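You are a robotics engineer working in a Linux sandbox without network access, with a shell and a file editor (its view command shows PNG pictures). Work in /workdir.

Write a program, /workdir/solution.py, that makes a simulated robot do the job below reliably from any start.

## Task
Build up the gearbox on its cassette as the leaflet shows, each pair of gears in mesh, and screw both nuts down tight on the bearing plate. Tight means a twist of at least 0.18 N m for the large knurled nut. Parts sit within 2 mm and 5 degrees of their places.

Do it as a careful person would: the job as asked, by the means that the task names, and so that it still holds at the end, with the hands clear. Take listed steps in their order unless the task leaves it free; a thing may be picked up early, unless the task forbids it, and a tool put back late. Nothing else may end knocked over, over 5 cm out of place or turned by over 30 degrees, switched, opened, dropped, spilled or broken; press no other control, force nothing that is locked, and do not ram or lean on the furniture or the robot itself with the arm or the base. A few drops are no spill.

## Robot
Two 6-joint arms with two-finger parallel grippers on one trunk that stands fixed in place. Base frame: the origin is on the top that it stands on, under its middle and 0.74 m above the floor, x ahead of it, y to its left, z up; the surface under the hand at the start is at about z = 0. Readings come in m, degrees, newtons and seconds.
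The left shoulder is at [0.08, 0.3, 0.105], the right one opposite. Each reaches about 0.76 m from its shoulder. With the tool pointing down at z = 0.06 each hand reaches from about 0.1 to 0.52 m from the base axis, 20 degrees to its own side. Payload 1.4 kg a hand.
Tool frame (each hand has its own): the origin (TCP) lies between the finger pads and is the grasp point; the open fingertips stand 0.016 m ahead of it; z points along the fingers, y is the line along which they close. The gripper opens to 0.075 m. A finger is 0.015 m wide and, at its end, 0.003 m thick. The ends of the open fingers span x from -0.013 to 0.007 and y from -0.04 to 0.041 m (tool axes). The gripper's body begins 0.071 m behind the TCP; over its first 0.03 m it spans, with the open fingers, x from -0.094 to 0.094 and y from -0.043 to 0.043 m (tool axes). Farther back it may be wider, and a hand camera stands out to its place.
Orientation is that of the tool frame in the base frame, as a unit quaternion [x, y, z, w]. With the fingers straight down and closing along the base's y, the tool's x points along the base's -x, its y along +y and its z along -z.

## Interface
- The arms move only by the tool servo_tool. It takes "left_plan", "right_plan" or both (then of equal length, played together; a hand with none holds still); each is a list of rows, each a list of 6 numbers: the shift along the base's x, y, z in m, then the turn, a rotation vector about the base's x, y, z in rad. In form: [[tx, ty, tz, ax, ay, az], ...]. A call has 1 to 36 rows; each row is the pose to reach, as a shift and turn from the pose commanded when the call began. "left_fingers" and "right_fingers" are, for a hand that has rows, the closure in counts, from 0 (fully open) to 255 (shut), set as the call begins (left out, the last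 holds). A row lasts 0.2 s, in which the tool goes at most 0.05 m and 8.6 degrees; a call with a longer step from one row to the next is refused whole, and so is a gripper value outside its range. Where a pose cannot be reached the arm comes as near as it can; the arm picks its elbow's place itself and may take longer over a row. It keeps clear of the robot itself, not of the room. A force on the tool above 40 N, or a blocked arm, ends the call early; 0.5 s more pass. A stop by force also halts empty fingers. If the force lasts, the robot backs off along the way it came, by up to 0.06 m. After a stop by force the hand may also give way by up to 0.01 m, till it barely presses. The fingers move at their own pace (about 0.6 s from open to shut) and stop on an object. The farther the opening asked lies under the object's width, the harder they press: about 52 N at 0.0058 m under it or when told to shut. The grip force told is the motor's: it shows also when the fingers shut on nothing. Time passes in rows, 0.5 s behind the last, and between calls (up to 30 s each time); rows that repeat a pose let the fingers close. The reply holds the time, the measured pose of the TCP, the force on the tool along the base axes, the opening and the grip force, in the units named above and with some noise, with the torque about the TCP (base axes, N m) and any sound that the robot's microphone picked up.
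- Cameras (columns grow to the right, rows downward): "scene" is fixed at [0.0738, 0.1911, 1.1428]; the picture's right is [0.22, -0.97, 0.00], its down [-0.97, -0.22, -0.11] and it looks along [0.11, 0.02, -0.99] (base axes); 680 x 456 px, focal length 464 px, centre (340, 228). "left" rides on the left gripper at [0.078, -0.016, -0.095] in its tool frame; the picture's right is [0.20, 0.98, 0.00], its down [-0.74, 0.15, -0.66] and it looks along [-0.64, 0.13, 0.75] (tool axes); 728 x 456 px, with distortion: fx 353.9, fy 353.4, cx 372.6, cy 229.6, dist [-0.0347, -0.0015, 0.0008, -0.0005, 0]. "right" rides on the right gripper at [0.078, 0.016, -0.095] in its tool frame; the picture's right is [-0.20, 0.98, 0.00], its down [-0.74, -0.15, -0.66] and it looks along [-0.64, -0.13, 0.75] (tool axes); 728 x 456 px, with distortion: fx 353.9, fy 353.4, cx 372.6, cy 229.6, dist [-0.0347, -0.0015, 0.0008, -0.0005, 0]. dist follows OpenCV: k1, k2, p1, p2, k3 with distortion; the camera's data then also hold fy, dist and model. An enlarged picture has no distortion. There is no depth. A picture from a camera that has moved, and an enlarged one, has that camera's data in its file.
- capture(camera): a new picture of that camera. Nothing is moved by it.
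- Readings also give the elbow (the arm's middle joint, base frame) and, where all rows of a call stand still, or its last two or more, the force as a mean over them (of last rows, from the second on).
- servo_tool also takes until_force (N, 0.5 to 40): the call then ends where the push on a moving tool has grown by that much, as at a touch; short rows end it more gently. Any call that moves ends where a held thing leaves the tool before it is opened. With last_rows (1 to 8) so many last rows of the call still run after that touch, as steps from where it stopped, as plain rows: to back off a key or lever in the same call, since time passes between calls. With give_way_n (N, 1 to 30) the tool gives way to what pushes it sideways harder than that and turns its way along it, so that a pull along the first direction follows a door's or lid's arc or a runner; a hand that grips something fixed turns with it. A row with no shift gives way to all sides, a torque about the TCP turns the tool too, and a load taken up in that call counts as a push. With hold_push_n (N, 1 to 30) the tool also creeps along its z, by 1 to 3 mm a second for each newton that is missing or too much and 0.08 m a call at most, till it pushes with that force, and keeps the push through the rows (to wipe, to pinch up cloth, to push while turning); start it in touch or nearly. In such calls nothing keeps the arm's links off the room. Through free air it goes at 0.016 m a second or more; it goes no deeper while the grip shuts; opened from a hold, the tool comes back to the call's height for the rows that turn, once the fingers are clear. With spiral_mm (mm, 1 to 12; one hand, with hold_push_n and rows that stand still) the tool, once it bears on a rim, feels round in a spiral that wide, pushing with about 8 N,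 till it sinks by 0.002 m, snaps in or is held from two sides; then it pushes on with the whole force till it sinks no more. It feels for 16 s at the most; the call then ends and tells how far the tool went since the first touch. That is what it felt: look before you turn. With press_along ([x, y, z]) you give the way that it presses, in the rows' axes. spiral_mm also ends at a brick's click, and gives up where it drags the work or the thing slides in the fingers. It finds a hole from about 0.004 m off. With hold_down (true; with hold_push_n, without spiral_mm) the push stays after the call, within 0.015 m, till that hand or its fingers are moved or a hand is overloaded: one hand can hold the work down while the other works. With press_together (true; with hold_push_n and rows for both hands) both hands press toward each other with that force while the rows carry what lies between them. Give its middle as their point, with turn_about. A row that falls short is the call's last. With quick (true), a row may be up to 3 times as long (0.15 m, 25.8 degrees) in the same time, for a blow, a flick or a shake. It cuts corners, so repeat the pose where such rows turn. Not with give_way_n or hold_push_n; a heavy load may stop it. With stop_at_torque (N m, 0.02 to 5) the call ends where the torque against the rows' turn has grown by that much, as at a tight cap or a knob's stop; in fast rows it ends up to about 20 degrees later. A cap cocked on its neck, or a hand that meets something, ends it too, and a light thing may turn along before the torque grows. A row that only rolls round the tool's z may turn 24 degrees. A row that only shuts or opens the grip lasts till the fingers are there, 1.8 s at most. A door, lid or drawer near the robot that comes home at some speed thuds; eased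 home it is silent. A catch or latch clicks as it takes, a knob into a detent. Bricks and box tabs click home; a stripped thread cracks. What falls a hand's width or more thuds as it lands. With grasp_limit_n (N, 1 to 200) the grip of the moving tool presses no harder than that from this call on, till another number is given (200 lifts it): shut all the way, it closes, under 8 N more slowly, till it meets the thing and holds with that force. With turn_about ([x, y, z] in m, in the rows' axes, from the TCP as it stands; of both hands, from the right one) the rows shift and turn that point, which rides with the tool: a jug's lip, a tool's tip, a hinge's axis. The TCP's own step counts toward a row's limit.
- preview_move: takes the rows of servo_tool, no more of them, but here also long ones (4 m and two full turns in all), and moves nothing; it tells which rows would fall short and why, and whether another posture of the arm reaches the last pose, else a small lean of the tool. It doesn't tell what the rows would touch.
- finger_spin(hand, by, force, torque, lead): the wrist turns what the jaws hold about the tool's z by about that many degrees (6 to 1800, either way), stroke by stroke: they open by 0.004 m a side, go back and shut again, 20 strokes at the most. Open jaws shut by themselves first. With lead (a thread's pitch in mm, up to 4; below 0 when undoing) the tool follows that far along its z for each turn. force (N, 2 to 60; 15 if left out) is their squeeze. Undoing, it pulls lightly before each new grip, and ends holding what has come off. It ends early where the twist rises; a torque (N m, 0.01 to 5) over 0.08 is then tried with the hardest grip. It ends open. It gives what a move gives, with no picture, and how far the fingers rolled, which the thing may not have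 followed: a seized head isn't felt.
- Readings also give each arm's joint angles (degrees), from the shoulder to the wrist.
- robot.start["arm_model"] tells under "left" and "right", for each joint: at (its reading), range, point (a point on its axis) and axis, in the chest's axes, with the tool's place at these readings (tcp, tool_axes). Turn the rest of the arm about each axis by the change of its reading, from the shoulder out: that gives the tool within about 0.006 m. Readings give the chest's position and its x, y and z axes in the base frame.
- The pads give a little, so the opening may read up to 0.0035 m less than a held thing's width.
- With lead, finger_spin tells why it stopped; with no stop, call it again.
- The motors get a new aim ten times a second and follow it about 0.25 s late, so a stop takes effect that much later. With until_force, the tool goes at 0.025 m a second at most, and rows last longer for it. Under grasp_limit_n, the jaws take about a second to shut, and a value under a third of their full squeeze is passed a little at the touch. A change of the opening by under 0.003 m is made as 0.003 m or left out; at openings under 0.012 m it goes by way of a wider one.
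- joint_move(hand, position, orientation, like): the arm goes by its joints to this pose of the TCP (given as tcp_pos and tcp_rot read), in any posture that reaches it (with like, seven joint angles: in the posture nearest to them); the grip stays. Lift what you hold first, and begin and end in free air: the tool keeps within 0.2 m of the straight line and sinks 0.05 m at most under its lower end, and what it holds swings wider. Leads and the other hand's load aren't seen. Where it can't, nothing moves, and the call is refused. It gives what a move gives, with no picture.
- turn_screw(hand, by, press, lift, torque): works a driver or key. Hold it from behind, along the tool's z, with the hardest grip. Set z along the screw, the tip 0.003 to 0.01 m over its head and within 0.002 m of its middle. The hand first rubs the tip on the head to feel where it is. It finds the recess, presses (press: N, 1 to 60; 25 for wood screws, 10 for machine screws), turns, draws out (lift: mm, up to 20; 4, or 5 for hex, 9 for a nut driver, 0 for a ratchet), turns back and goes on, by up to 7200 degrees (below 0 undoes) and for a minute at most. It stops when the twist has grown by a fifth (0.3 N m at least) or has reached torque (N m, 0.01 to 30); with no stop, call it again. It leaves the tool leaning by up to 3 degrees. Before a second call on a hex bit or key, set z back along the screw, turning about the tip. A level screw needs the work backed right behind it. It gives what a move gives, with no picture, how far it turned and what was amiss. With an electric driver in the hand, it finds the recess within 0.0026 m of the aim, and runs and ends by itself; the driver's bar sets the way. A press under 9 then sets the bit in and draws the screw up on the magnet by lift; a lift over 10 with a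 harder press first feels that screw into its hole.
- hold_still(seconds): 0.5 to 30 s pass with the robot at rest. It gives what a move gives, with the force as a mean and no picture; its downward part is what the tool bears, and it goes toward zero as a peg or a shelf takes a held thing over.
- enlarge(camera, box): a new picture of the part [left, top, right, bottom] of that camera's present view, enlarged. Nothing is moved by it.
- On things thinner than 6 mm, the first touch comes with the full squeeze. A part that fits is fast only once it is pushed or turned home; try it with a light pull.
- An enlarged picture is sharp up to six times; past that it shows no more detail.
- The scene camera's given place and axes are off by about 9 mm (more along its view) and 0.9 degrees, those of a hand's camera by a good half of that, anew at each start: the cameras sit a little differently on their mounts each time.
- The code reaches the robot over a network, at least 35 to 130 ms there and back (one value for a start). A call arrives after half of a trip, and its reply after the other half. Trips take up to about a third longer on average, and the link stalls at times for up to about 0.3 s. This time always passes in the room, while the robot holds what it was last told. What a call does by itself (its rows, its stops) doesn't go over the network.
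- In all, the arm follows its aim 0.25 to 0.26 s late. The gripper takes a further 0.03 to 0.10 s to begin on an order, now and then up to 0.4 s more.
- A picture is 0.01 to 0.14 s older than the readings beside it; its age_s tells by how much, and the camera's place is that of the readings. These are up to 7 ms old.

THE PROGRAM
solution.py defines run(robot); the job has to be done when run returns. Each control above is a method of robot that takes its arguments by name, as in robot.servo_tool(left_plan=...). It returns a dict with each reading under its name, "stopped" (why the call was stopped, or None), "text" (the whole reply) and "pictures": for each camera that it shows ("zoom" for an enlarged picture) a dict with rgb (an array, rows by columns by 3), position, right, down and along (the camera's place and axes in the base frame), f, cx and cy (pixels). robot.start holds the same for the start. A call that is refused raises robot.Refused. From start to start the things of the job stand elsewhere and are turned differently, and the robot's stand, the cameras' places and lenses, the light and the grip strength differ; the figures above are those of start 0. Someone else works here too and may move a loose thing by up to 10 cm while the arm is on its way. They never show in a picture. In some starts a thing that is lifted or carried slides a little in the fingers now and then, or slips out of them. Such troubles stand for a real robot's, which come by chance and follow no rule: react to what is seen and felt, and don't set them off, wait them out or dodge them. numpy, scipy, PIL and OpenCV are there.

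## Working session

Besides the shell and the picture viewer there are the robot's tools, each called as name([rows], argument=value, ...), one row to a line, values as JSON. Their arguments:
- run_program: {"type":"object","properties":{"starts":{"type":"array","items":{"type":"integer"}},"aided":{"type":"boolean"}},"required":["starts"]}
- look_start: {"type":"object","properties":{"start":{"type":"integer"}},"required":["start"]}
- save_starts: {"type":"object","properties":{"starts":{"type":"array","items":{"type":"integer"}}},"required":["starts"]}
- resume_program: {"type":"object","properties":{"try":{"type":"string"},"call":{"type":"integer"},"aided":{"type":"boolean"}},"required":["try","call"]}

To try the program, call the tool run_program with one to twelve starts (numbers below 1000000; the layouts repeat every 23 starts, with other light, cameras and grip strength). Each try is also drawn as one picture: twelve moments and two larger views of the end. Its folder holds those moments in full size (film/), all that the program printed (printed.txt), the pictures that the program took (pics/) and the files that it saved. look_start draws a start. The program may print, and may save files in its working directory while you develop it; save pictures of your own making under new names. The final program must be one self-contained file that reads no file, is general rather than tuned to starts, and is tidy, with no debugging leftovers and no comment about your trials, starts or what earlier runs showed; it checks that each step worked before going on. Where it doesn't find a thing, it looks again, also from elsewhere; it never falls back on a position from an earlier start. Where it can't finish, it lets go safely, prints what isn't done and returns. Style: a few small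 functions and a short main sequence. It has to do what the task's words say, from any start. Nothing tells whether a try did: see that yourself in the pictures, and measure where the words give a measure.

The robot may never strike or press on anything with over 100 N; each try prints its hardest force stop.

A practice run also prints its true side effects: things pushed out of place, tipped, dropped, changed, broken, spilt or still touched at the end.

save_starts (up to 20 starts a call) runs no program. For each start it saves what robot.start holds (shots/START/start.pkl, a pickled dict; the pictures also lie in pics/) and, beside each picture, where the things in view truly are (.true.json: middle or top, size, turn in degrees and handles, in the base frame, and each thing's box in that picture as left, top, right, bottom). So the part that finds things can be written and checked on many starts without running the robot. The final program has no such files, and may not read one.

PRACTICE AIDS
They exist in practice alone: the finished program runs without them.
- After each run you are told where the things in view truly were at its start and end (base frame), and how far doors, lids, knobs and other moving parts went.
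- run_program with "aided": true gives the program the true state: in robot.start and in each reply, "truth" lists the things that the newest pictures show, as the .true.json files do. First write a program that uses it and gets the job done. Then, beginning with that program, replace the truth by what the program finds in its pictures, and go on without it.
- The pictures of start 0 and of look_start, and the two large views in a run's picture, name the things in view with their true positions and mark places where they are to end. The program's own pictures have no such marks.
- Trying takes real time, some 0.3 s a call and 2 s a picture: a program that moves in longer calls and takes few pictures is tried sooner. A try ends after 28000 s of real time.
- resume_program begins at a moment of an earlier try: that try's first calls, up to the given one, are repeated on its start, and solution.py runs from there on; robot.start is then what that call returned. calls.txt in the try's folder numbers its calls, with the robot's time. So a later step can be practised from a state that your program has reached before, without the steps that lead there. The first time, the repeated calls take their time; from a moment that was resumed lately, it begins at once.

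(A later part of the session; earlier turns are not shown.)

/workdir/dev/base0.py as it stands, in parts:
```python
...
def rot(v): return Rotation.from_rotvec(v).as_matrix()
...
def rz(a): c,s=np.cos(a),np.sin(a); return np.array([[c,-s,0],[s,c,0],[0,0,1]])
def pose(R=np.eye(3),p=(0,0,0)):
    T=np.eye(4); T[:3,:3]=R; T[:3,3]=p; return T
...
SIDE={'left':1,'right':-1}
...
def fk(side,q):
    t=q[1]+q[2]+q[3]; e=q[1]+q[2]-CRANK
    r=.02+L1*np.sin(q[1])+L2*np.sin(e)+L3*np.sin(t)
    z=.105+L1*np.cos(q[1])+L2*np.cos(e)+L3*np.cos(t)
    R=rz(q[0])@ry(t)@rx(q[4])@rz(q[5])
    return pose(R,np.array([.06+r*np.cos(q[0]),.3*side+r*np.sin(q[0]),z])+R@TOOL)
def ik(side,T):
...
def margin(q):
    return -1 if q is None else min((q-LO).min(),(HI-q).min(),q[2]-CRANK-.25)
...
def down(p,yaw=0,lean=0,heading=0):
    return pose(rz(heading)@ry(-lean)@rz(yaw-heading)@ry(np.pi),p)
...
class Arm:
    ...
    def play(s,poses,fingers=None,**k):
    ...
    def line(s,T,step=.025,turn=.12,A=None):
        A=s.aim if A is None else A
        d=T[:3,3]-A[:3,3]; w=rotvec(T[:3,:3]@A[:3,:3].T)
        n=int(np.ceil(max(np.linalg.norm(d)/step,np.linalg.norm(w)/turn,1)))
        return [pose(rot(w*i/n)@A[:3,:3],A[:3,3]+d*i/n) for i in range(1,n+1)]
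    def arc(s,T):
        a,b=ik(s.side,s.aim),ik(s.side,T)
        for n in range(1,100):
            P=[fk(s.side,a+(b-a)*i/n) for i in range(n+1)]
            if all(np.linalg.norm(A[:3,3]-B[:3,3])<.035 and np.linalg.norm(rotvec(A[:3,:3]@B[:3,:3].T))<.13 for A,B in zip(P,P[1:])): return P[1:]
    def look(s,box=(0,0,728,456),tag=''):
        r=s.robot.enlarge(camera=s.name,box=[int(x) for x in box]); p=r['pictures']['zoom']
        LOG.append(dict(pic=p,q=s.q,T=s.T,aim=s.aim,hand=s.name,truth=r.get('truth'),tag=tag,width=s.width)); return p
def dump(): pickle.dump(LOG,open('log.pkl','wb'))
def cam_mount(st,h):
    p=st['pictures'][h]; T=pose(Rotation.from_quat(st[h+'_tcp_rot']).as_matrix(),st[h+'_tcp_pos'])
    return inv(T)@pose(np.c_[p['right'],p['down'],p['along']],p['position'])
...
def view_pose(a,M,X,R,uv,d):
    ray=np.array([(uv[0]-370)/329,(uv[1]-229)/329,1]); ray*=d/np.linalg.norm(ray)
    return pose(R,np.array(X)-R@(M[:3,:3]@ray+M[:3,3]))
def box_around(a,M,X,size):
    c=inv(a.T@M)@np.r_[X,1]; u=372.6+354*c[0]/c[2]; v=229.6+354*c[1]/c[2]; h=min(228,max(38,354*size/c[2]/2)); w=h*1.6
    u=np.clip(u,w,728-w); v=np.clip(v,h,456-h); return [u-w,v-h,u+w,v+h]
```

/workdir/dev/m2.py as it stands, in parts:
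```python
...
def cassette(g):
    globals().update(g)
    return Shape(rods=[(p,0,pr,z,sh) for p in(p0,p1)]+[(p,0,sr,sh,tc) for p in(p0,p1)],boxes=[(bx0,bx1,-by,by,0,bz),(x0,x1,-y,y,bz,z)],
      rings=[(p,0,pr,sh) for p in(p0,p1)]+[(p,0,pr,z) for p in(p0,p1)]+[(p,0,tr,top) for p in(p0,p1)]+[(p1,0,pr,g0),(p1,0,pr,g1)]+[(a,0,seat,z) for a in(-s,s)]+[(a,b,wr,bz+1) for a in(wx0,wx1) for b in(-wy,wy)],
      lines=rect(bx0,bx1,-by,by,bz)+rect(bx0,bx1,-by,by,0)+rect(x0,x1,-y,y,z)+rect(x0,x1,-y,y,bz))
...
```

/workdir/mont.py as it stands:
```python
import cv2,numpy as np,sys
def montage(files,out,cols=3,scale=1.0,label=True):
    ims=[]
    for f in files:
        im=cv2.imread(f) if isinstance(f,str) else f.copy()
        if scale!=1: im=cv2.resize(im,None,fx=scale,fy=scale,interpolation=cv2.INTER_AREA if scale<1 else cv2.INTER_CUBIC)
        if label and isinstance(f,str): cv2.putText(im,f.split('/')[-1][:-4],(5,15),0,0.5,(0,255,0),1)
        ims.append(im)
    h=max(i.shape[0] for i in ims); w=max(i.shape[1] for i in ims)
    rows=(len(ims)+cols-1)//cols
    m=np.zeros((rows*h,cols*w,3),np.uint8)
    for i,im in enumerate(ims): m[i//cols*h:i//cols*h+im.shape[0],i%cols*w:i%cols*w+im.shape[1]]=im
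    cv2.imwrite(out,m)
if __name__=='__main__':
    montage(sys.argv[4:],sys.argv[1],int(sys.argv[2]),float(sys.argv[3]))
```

```bash
cd /workdir/dev; cat >> base0.py <<'E'
def gaze(side,M,eye,target,twist,uv=(370,170)):
    ray=M[:3,:3]@np.array([(uv[0]-370)/329,(uv[1]-229)/329,1]); d=np.array(target,float)-eye
    R0=Rotation.align_vectors([d/np.linalg.norm(d)],[ray/np.linalg.norm(ray)])[0].as_matrix(); best=(-1,None)
    for sp in np.radians(np.arange(0,360,4)):
        R=rot(d/np.linalg.norm(d)*sp)@R0; T=pose(R,eye-R@M[:3,3]); q=ik(side,T); m=margin(q)
        if m>best[0] and q[5]*twist>=0: best=m,T
    return best
STATIONS=[((.34,.36,.39),(.33,.44,0),1),((.33,.22,.39),(.37,.20,0),1),((.34,.16,.39),(.36,.08,0),-1),((.22,.06,.38),(.21,.02,0),-1)]
def park(side): return fk(side,np.radians([0,-35,108,78,0,0]))
def rise(a):
    h=a.q[0]; p=a.T[:3,3]; R=a.T[:3,:3]; ax=rz(h)@[0,-1,0]
    a.play(a.line(pose(rot(ax*.1)@R,p+[0,0,.025]),.01)+a.line(pose(rot(ax*.35)@R,p+[0,0,.09]),A=pose(rot(ax*.1)@R,p+[0,0,.025])))
    a.play(a.arc(park(a.side)),255)
TILES=[(0,0,364,228),(364,0,728,228),(0,228,364,456),(364,228,728,456)]
E
cat > t4.py <<'E'
def run(robot):
    arms=[Arm(robot,n) for n in SIDE]
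    for a in arms: rise(a)
    for a in arms:
        M=cam_mount(robot.start,a.name); s=a.side
        for eye,tg,tw in STATIONS:
            m,T=gaze(s,M,np.array(eye)*[1,s,1],np.array(tg)*[1,s,1],tw*s)
            a.play(a.arc(T)+[T])
            for b in TILES: a.look(b,'survey')
        a.play(a.arc(park(s)))
    dump()
E
python3 - <<'E'
from base0 import *
np.set_printoptions(precision=2,suppress=True,linewidth=170)
st=pickle.load(open('../shots/0/start.pkl','rb'))
class R: start=st
for n in SIDE:
    a=Arm(R,n); s=a.side; M=cam_mount(st,n); a.aim=park(s); print(a.aim[:3,3])
    for eye,tg,tw in STATIONS:
        m,T=gaze(s,M,np.array(eye)*[1,s,1],np.array(tg)*[1,s,1],tw*s); P=a.arc(T); a.aim=T
        print(round(m,2),np.degrees(ik(s,T)).round(),T[:3,3],'wrist',(T@[-.044,0,-.2,1])[:3],'up',-(T@M)[:3,1],len(P),min(p[2,3] for p in P).round(3))
E
cat base0.py t4.py > ../solution.py
```

```text
[0.22 0.3  0.22]
-0.05 [-16. -11.  98.  91. -41. 117.] [0.33 0.37 0.27] wrist [0.26 0.22 0.39] up [ 0.46  0.89 -0.01] 21 0.218
0.03 [-47. -12.  95.  86. -33. 111.] [0.33 0.2  0.27] wrist [0.19 0.13 0.41] up [ 0.81  0.57 -0.12] 5 0.267
0.23 [  -1.   -9.   98.   75.   40. -104.] [0.34 0.16 0.27] wrist [0.3  0.32 0.38] up [ 0.32 -0.95  0.03] 36 0.198
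0.16 [ -29.  -17.  103.   77.   33. -109.] [0.22 0.07 0.26] wrist [0.24 0.22 0.39] up [-0.07 -1.   -0.07] 5 0.257
[ 0.22 -0.3   0.22]
-0.04 [  16.  -12.   98.   90.   41. -117.] [ 0.33 -0.37  0.27] wrist [ 0.26 -0.22  0.39] up [ 0.46 -0.89 -0.01] 21 0.218
0.03 [  45.  -14.   97.   84.   32. -116.] [ 0.33 -0.2   0.27] wrist [ 0.19 -0.14  0.41] up [ 0.84 -0.52 -0.12] 5 0.267
0.22 [  1.  -9.  98.  74. -40. 105.] [ 0.34 -0.15  0.27] wrist [ 0.3  -0.32  0.38] up [0.33 0.94 0.03] 37 0.198
0.16 [ 28. -14. 101.  79. -34. 104.] [ 0.22 -0.07  0.26] wrist [ 0.25 -0.22  0.39] up [-0.13  0.99 -0.07] 5 0.257
```

```bash
cd /workdir/dev; cat > t4.py <<'E'
SURVEY=[(-8,-25,108,82,-33,110),(-45,-10,95,82,-32,108),(0,-9,98,75,38,-104),(-32,-20,105,80,33,-109)]
def run(robot):
    arms=[Arm(robot,n) for n in SIDE]
    for a in arms: rise(a)
    for a in arms:
        s=a.side
        for q in SURVEY:
            T=fk(s,np.radians(q)*[s,1,1,1,s,s])
            a.play(a.arc(T)+[T])
            for b in TILES: a.look(b,'survey')
        a.play(a.arc(park(s)))
    dump()
E
cat base0.py t4.py > ../solution.py
```

```text
(no output)
```

run_program(starts=[4,16,21], aided=true)

```text
start 4: the program ran to its end; ended at 53 s after 48 calls; force stops 0; side effects: none; picture: runs/011_start4/film.png
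truly, at the start (base frame, m): ball bearing middle [0.358, 0.217, 0.005], turned -7.0 degrees; ball bearing middle [0.414, 0.233, 0.005], turned -93.0 degrees; input shaft middle [0.233, 0.351, 0.012], turned -91.0 degrees; output shaft middle [0.337, 0.28, 0.059], turned -90.0 degrees; white banded output gear middle [0.414, -0.022, 0.01], turned -77.0 degrees; yellow banded output gear middle [0.125, -0.181, 0.01], turned 135.0 degrees; yellow banded input gear middle [0.109, 0.176, 0.01], turned 94.0 degrees; red banded output gear middle [0.34, -0.222, 0.01], turned 9.0 degrees; blue banded output gear middle [0.395, -0.129, 0.01], turned 140.0 degrees; blue banded input gear middle [0.12, 0.021, 0.01], turned -51.0 degrees; bearing plate middle [0.227, -0.23, 0.006], turned -95.0 degrees; large knurled nut middle [0.445, 0.141, 0.008], turned 56.0 degrees; large knurled nut middle [0.416, 0.31, 0.008], turned -167.0 degrees; shaft block middle [0.337, 0.307, 0.012], turned -90.0 degrees; gearbox leaflet middle [0.581, 0.108, 0.133], turned -90.0 degrees; blue relay middle [0.244, 0.558, 0.022], turned -90.0 degrees
truly, at the end (base frame, m): ball bearing middle [0.358, 0.217, 0.005], turned -7.0 degrees; ball bearing middle [0.414, 0.233, 0.005], turned -93.0 degrees; input shaft middle [0.233, 0.351, 0.012], turned -91.0 degrees; output shaft middle [0.337, 0.28, 0.059], turned -90.0 degrees; white banded output gear middle [0.414, -0.022, 0.01], turned -77.0 degrees; yellow banded output gear middle [0.125, -0.181, 0.01], turned 135.0 degrees; yellow banded input gear middle [0.109, 0.176, 0.01], turned 94.0 degrees; red banded output gear middle [0.34, -0.222, 0.01], turned 9.0 degrees; red banded input gear middle [0.223, 0.457, 0.01], turned 66.0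 degrees; blue banded output gear middle [0.395, -0.129, 0.01], turned 140.0 degrees; blue banded input gear middle [0.12, 0.021, 0.01], turned -51.0 degrees; bearing plate middle [0.227, -0.23, 0.006], turned -95.0 degrees; large knurled nut middle [0.445, 0.141, 0.008], turned 56.0 degrees; large knurled nut middle [0.416, 0.31, 0.008], turned -167.0 degrees; shaft block middle [0.337, 0.307, 0.012], turned -90.0 degrees; blue relay middle [0.244, 0.558, 0.022], turned -90.0 degrees

start 16: the program ran to its end; ended at 50 s after 48 calls; force stops 0; side effects: none; picture: runs/011_start16/film.png
truly, at the start (base frame, m): ball bearing middle [0.4, 0.086, 0.005], turned -53.0 degrees; input shaft middle [0.009, -0.169, 0.054], turned 59.0 degrees; output shaft middle [0.383, -0.19, 0.059], turned -80.0 degrees; white banded output gear middle [0.161, -0.318, 0.01], turned 99.0 degrees; yellow banded output gear middle [0.195, -0.635, 0.01], turned 162.0 degrees; yellow banded input gear middle [0.335, -0.044, 0.01], turned 175.0 degrees; red banded input gear middle [0.249, -0.121, 0.01], turned 116.0 degrees; blue banded output gear middle [0.298, -0.681, 0.01], turned -47.0 degrees; blue banded input gear middle [0.164, -0.176, 0.01], turned 94.0 degrees; bearing plate middle [0.332, -0.514, 0.006], turned 33.0 degrees; large knurled nut middle [0.379, -0.373, 0.008], turned 54.0 degrees; large knurled nut middle [0.024, -0.418, 0.008], turned -45.0 degrees; ignition module middle [0.327, 0.198, 0.031], turned -90.0 degrees; ignition holder middle [0.327, 0.198, 0.007], turned -90.0 degrees; shaft block middle [0.378, -0.164, 0.012], turned -80.0 degrees; fuse panel leaflet middle [0.541, 0.388, 0.133], turned -90.0 degrees
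truly, at the end (base frame, m): ball bearing middle [0.4, 0.086, 0.005], turned -53.0 degrees; input shaft middle [0.009, -0.169, 0.054], turned 59.0 degrees; output shaft middle [0.383, -0.19, 0.059], turned -80.0 degrees; white banded output gear middle [0.161, -0.318, 0.01], turned 99.0 degrees; yellow banded output gear middle [0.195, -0.635, 0.01], turned 162.0 degrees; yellow banded input gear middle [0.335, -0.044, 0.01], turned 175.0 degrees; red banded output gear middle [0.203, -0.475, 0.01], turned -92.0 degrees; red banded input gear middle [0.249, -0.121, 0.01], turned 116.0 degrees; blue banded output gear middle [0.298, -0.681, 0.01], turned -47.0 degrees; blue banded input gear middle [0.164, -0.176, 0.01], turned 94.0 degrees; bearing plate middle [0.332, -0.514, 0.006], turned 33.0 degrees; large knurled nut middle [0.379, -0.373, 0.008], turned 54.0 degrees; large knurled nut middle [0.024, -0.418, 0.008], turned -45.0 degrees; ignition module middle [0.327, 0.198, 0.031], turned -90.0 degrees; ignition holder middle [0.327, 0.198, 0.007], turned -90.0 degrees; shaft block middle [0.378, -0.164, 0.012], turned -80.0 degrees

start 21: the program ran to its end; ended at 52 s after 48 calls; force stops 0; side effects: none; picture: runs/011_start21/film.png
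truly, at the start (base frame, m): ball bearing middle [0.428, -0.232, 0.005], turned -87.0 degrees; ball bearing middle [0.417, -0.139, 0.005], turned -19.0 degrees; input shaft middle [0.35, 0.088, 0.054], turned -149.0 degrees; output shaft middle [0.467, -0.045, 0.059], turned -84.0 degrees; white banded output gear middle [0.434, -0.599, 0.01], turned 10.0 degrees; yellow banded output gear middle [0.19, -0.401, 0.01], turned 122.0 degrees; yellow banded input gear middle [0.134, -0.108, 0.01], turned -73.0 degrees; red banded output gear middle [0.441, -0.505, 0.01], turned -22.0 degrees; red banded input gear middle [0.167, -0.218, 0.01], turned 96.0 degrees; blue banded output gear middle [0.218, -0.621, 0.01], turned -161.0 degrees; blue banded input gear middle [0.194, -0.306, 0.01], turned 41.0 degrees; bearing plate middle [0.374, -0.403, 0.006], turned 15.0 degrees; large knurled nut middle [0.235, -0.03, 0.008], turned 134.0 degrees; large knurled nut middle [0.357, -0.087, 0.008], turned -65.0 degrees; ignition module middle [0.377, 0.248, 0.031], turned -90.0 degrees; ignition holder middle [0.377, 0.248, 0.007], turned -90.0 degrees
truly, at the end (base frame, m): ball bearing middle [0.428, -0.232, 0.005], turned -87.0 degrees; ball bearing middle [0.417, -0.139, 0.005], turned -19.0 degrees; input shaft middle [0.35, 0.088, 0.054], turned -149.0 degrees; output shaft middle [0.467, -0.045, 0.059], turned -84.0 degrees; white banded output gear middle [0.434, -0.599, 0.01], turned 10.0 degrees; yellow banded output gear middle [0.19, -0.401, 0.01], turned 122.0 degrees; yellow banded input gear middle [0.134, -0.108, 0.01], turned -73.0 degrees; red banded output gear middle [0.441, -0.505, 0.01], turned -22.0 degrees; red banded input gear middle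 [0.167, -0.218, 0.01], turned 96.0 degrees; blue banded output gear middle [0.218, -0.621, 0.01], turned -161.0 degrees; blue banded input gear middle [0.194, -0.306, 0.01], turned 41.0 degrees; bearing plate middle [0.374, -0.403, 0.006], turned 15.0 degrees; large knurled nut middle [0.235, -0.03, 0.008], turned 134.0 degrees; large knurled nut middle [0.357, -0.087, 0.008], turned -65.0 degrees; black relay middle [0.234, 0.268, 0.022], turned -90.0 degrees; flasher relay middle [0.294, 0.268, 0.026], turned -90.0 degrees
```

```bash
cd /workdir/dev; cat > m7.py <<'E'
from vis0 import *
import sys,glob; sys.path.append('..'); from mont import montage
L=pickle.load(open(sys.argv[1]+'/log.pkl','rb')); ims=[]
for i in range(0,32,4):
    t=[L[i+k]['pic']['rgb'][...,::-1] for k in range(4)]; ims.append(np.vstack([np.hstack(t[:2]),np.hstack(t[2:])]))
montage(ims,'../view/a.png',3,.45)
for k in range(4): print({a:b for a,b in L[k]['pic'].items() if a in('f','cx','cy')},L[k]['pic']['rgb'].shape)
E
python3 m7.py $(ls -d ../runs/*start16 | tail -1)
```

```text
{'f': 655.0, 'cx': 737.8, 'cy': 456.2} (453, 728, 3)
{'f': 656.9, 'cx': 19.7, 'cy': 456.3} (453, 728, 3)
{'f': 659.8, 'cx': 741.9, 'cy': 3.7} (453, 728, 3)
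{'f': 661.4, 'cx': 18.6, 'cy': 3.7} (453, 728, 3)
```

View /workdir/view/a.png

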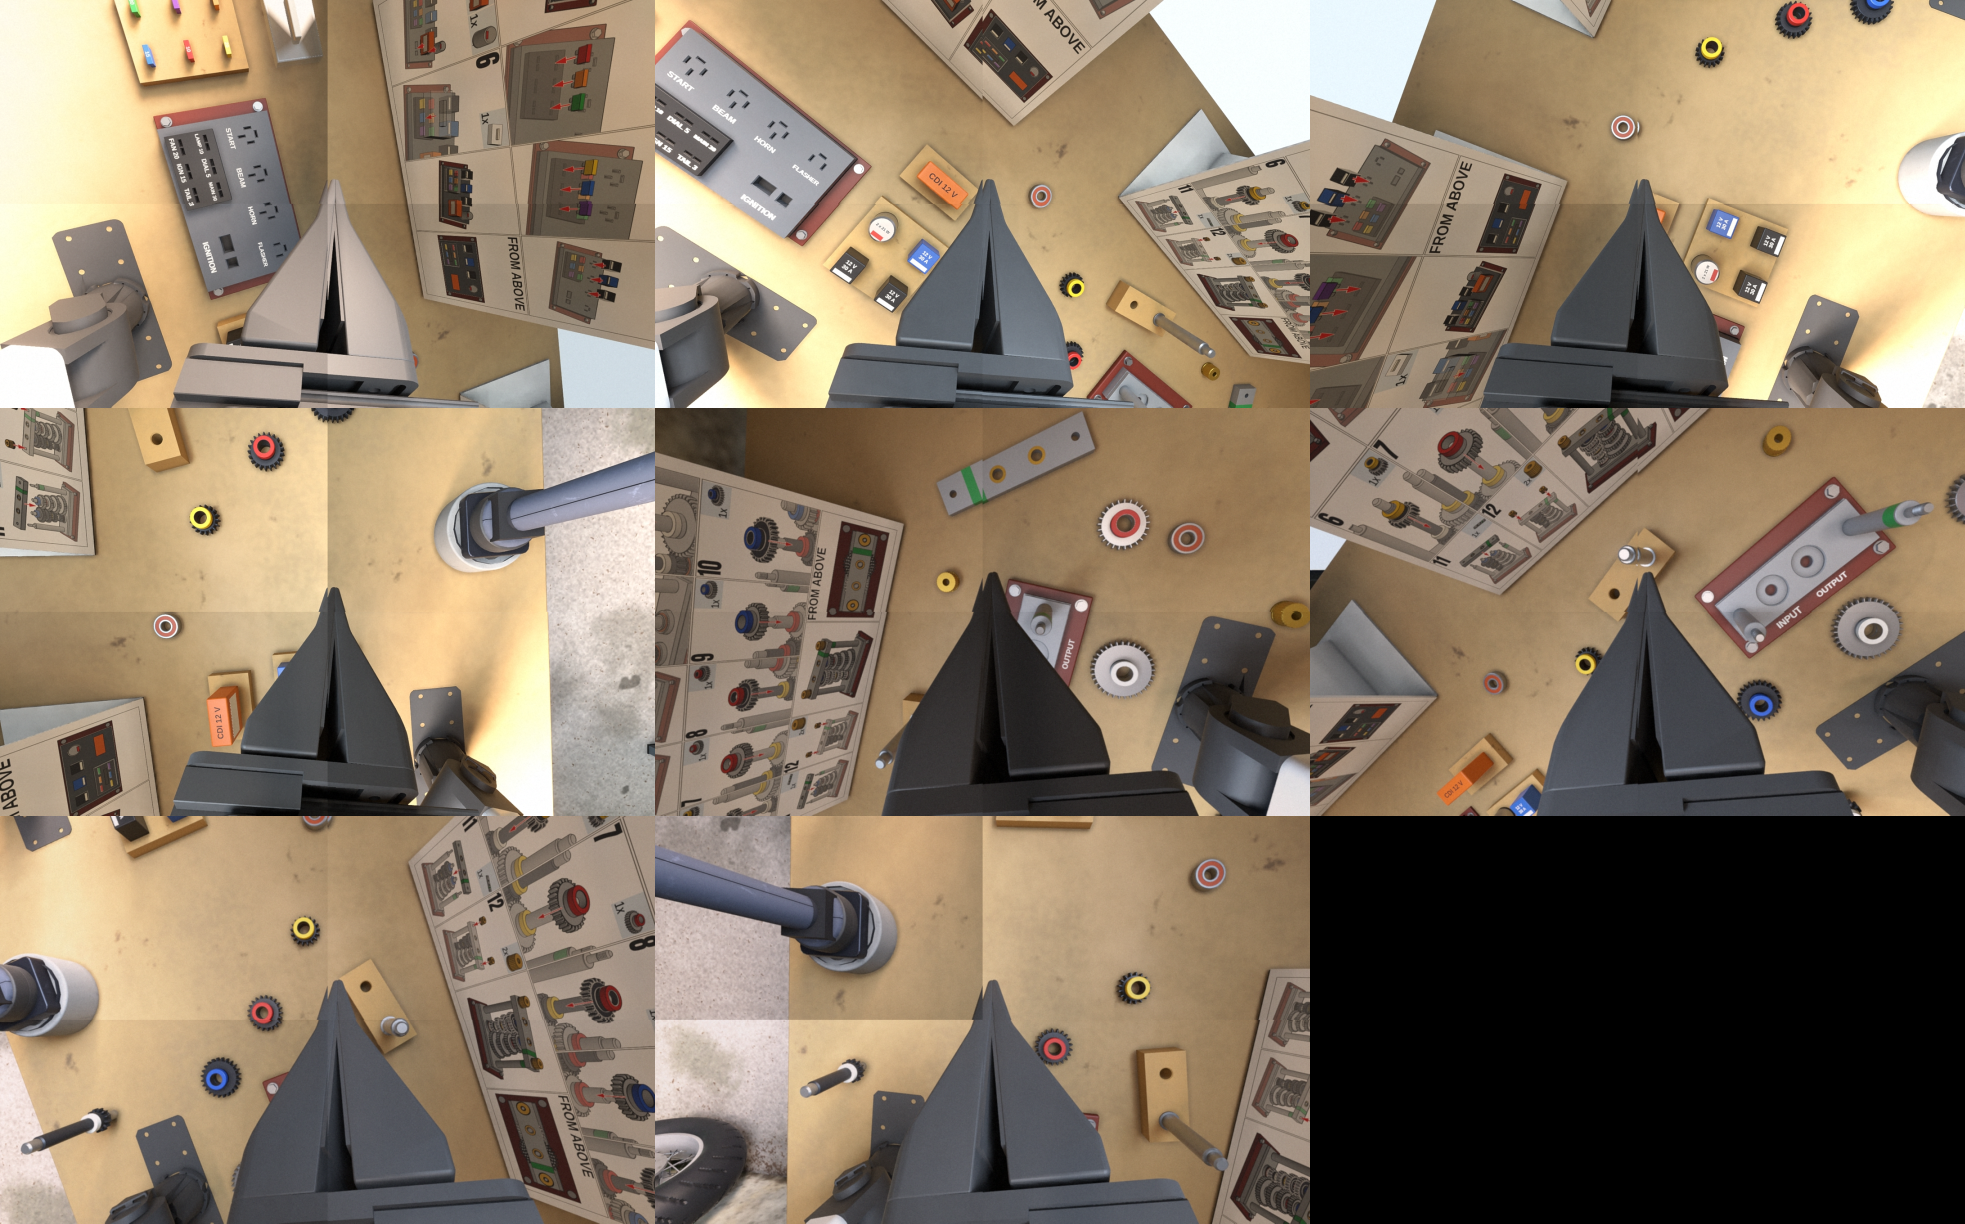

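```bash
cd /workdir/dev
cat > t5.py <<'E'
def run(robot):
    rng=np.random.default_rng(2); a=Arm(robot,'left'); M=cam_mount(robot.start,'left'); rise(a); a.play([a.aim]*4,0)
    off=np.radians([0,-.05,.31,1.73,-2.24,1.32]); M2=M@pose(np.eye(3),[.0049,-.003,.0072])
    items=[('bearing',[.213,.077,.005],.06,4),('inshaft',[.269,.276,.055],.11,5),('outshaft',[.419,.247,.06],.12,4),('white',[.193,.166,.01],.09,4),('yellowin',[.406,.164,.01],.06,4),('bluein',[.254,.491,.01],.075,3),('plate',[.214,-.015,.006],.15,4),('nut',[.436,.091,.008],.055,4),('seat',[.308,.113,.02],.09,4),('stud',[.308,.179,.11],.06,3)]
    for name,X,size,cnt in items:
        n=0
        for tr in range(100000):
            if n==cnt: break
            R=rot(np.r_[rng.normal(0,.35,2),0])@down([0,0,0],rng.uniform(-2.2,2.2),0)[:3,:3]
            T=view_pose(a,M,X,R,(370+rng.uniform(-60,60),rng.uniform(110,140)),rng.uniform(.18,.27)); q=ik(1,T)
            if margin(q)<.07 or T[2,3]<.165 or T[0,3]>.42 or (T@[-.09,0,-.05,1])[0]>.5 or (T@[-.09,0,-.05,1])[2]<.165 or np.hypot(*(T@M)[:2,3])<.16 or (T@M)[2,3]<.17 or T[0,3]<.15: continue
            T=fk(1,q-off); P=a.arc(T)
            if min(p[2,3] for p in P)<.16 or min(np.hypot(*(p@M)[:2,3]) for p in P)<.14: continue
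            a.play(P+[T]*2); n+=1; keep=a.T; a.T=fk(1,a.q+off); b=box_around(a,M2,X,size); a.T=keep
            a.look(b,name)
    a.play(a.arc(fk(1,np.radians([10,-25,108,82,-33,110]))))
    for f in (0,120,167,210,255):
        a.play([a.aim]*5,f); a.look([220,130,520,318],'fingers')
    dump()
E
cat base0.py t5.py > ../solution.py
```

```text
(no output)
```

run_program(starts=[7], aided=true)

```text
start 7: the program ran to its end; ended at 138 s after 80 calls; force stops 0; side effects: none; picture: runs/012_start7/film.png
truly, at the start (base frame, m): ball bearing middle [0.213, 0.077, 0.005], turned -178.0 degrees; ball bearing middle [0.187, 0.273, 0.005], turned -10.0 degrees; input shaft middle [0.269, 0.276, 0.054], turned -60.0 degrees; output shaft middle [0.419, 0.247, 0.059], turned -123.0 degrees; white banded output gear middle [0.193, 0.166, 0.01], turned 27.0 degrees; yellow banded output gear middle [0.335, -0.134, 0.01], turned -174.0 degrees; yellow banded input gear middle [0.406, 0.164, 0.01], turned 168.0 degrees; red banded output gear middle [0.421, -0.025, 0.01], turned -127.0 degrees; red banded input gear middle [0.456, 0.461, 0.01], turned 146.0 degrees; blue banded output gear middle [0.321, -0.266, 0.01], turned 167.0 degrees; blue banded input gear middle [0.254, 0.491, 0.01], turned 2.0 degrees; bearing plate middle [0.214, -0.015, 0.006], turned 171.0 degrees; large knurled nut middle [0.436, 0.091, 0.008], turned -129.0 degrees; large knurled nut middle [0.469, -0.136, 0.008], turned 156.0 degrees; shaft block middle [0.434, 0.27, 0.012], turned -123.0 degrees; gearbox leaflet middle [0.631, 0.108, 0.133], turned -90.0 degrees
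truly, at the end (base frame, m): ball bearing middle [0.213, 0.077, 0.005], turned -178.0 degrees; ball bearing middle [0.187, 0.273, 0.005], turned -10.0 degrees; input shaft middle [0.269, 0.276, 0.054], turned -60.0 degrees; output shaft middle [0.419, 0.247, 0.059], turned -123.0 degrees; white banded output gear middle [0.193, 0.166, 0.01], turned 27.0 degrees; yellow banded output gear middle [0.335, -0.134, 0.01], turned -174.0 degrees; yellow banded input gear middle [0.406, 0.164, 0.01], turned 168.0 degrees; red banded output gear middle [0.421, -0.025, 0.01], turned -127.0 degrees; red banded input gear middle [0.456, 0.461, 0.01], turned 146.0 degrees; blue banded output gear middle [0.321, -0.266, 0.01], turned 167.0 degrees; blue banded input gear middle [0.254, 0.491, 0.01], turned 2.0 degrees; bearing plate middle [0.214, -0.015, 0.006], turned 171.0 degrees; large knurled nut middle [0.436, 0.091, 0.008], turned -129.0 degrees; large knurled nut middle [0.469, -0.136, 0.008], turned 156.0 degrees; black relay middle [0.234, 0.558, 0.022], turned -90.0 degrees; blue relay middle [0.294, 0.558, 0.022], turned -90.0 degrees
```

```bash
cd /workdir; d=$(ls -d runs/* | tail -1); python3 mont.py view/a.png 7 0.39 $d/pics/*zoom.png
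```

```text
(no output)
```

View /workdir/view/a.png

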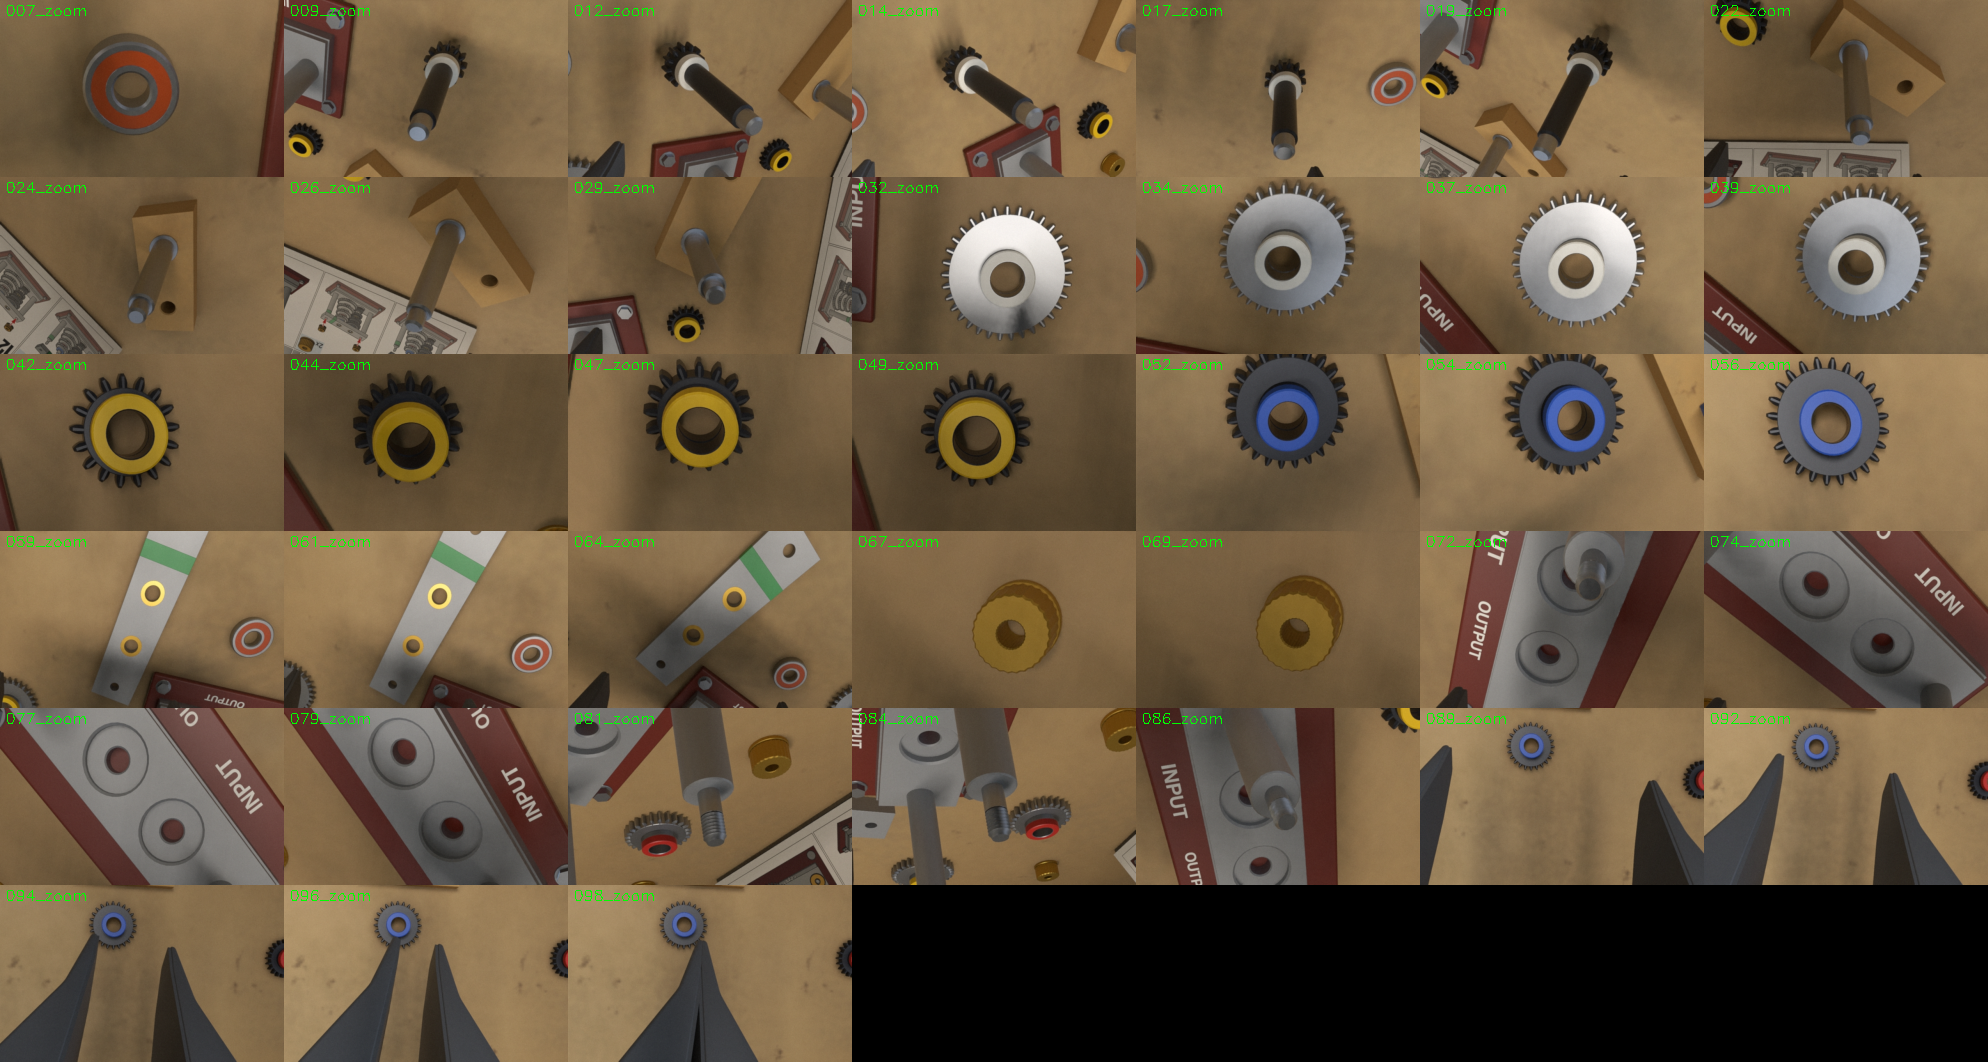

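```bash
cd /workdir; ls; ls dev runs
```

```text
dev
kin0.py
layouts.pkl
mont.py
pics
runs
shots
solution.py
start0
tools_layouts.py
view
dev:
Ts.pkl
Ts2.pkl
base0.py
bundle.py
m1.py
m2.py
m3.py
m4.py
m4b.py
m5.py
m6.py
m7.py
t1.py
t2.py
t3.py
t4.py
t5.py
vis0.py

runs:
002_start1
004_start0
005_start17
006_start7
007_start38
008_start7
009_start7
010_start38
011_start16
011_start21
011_start4
012_start7
```

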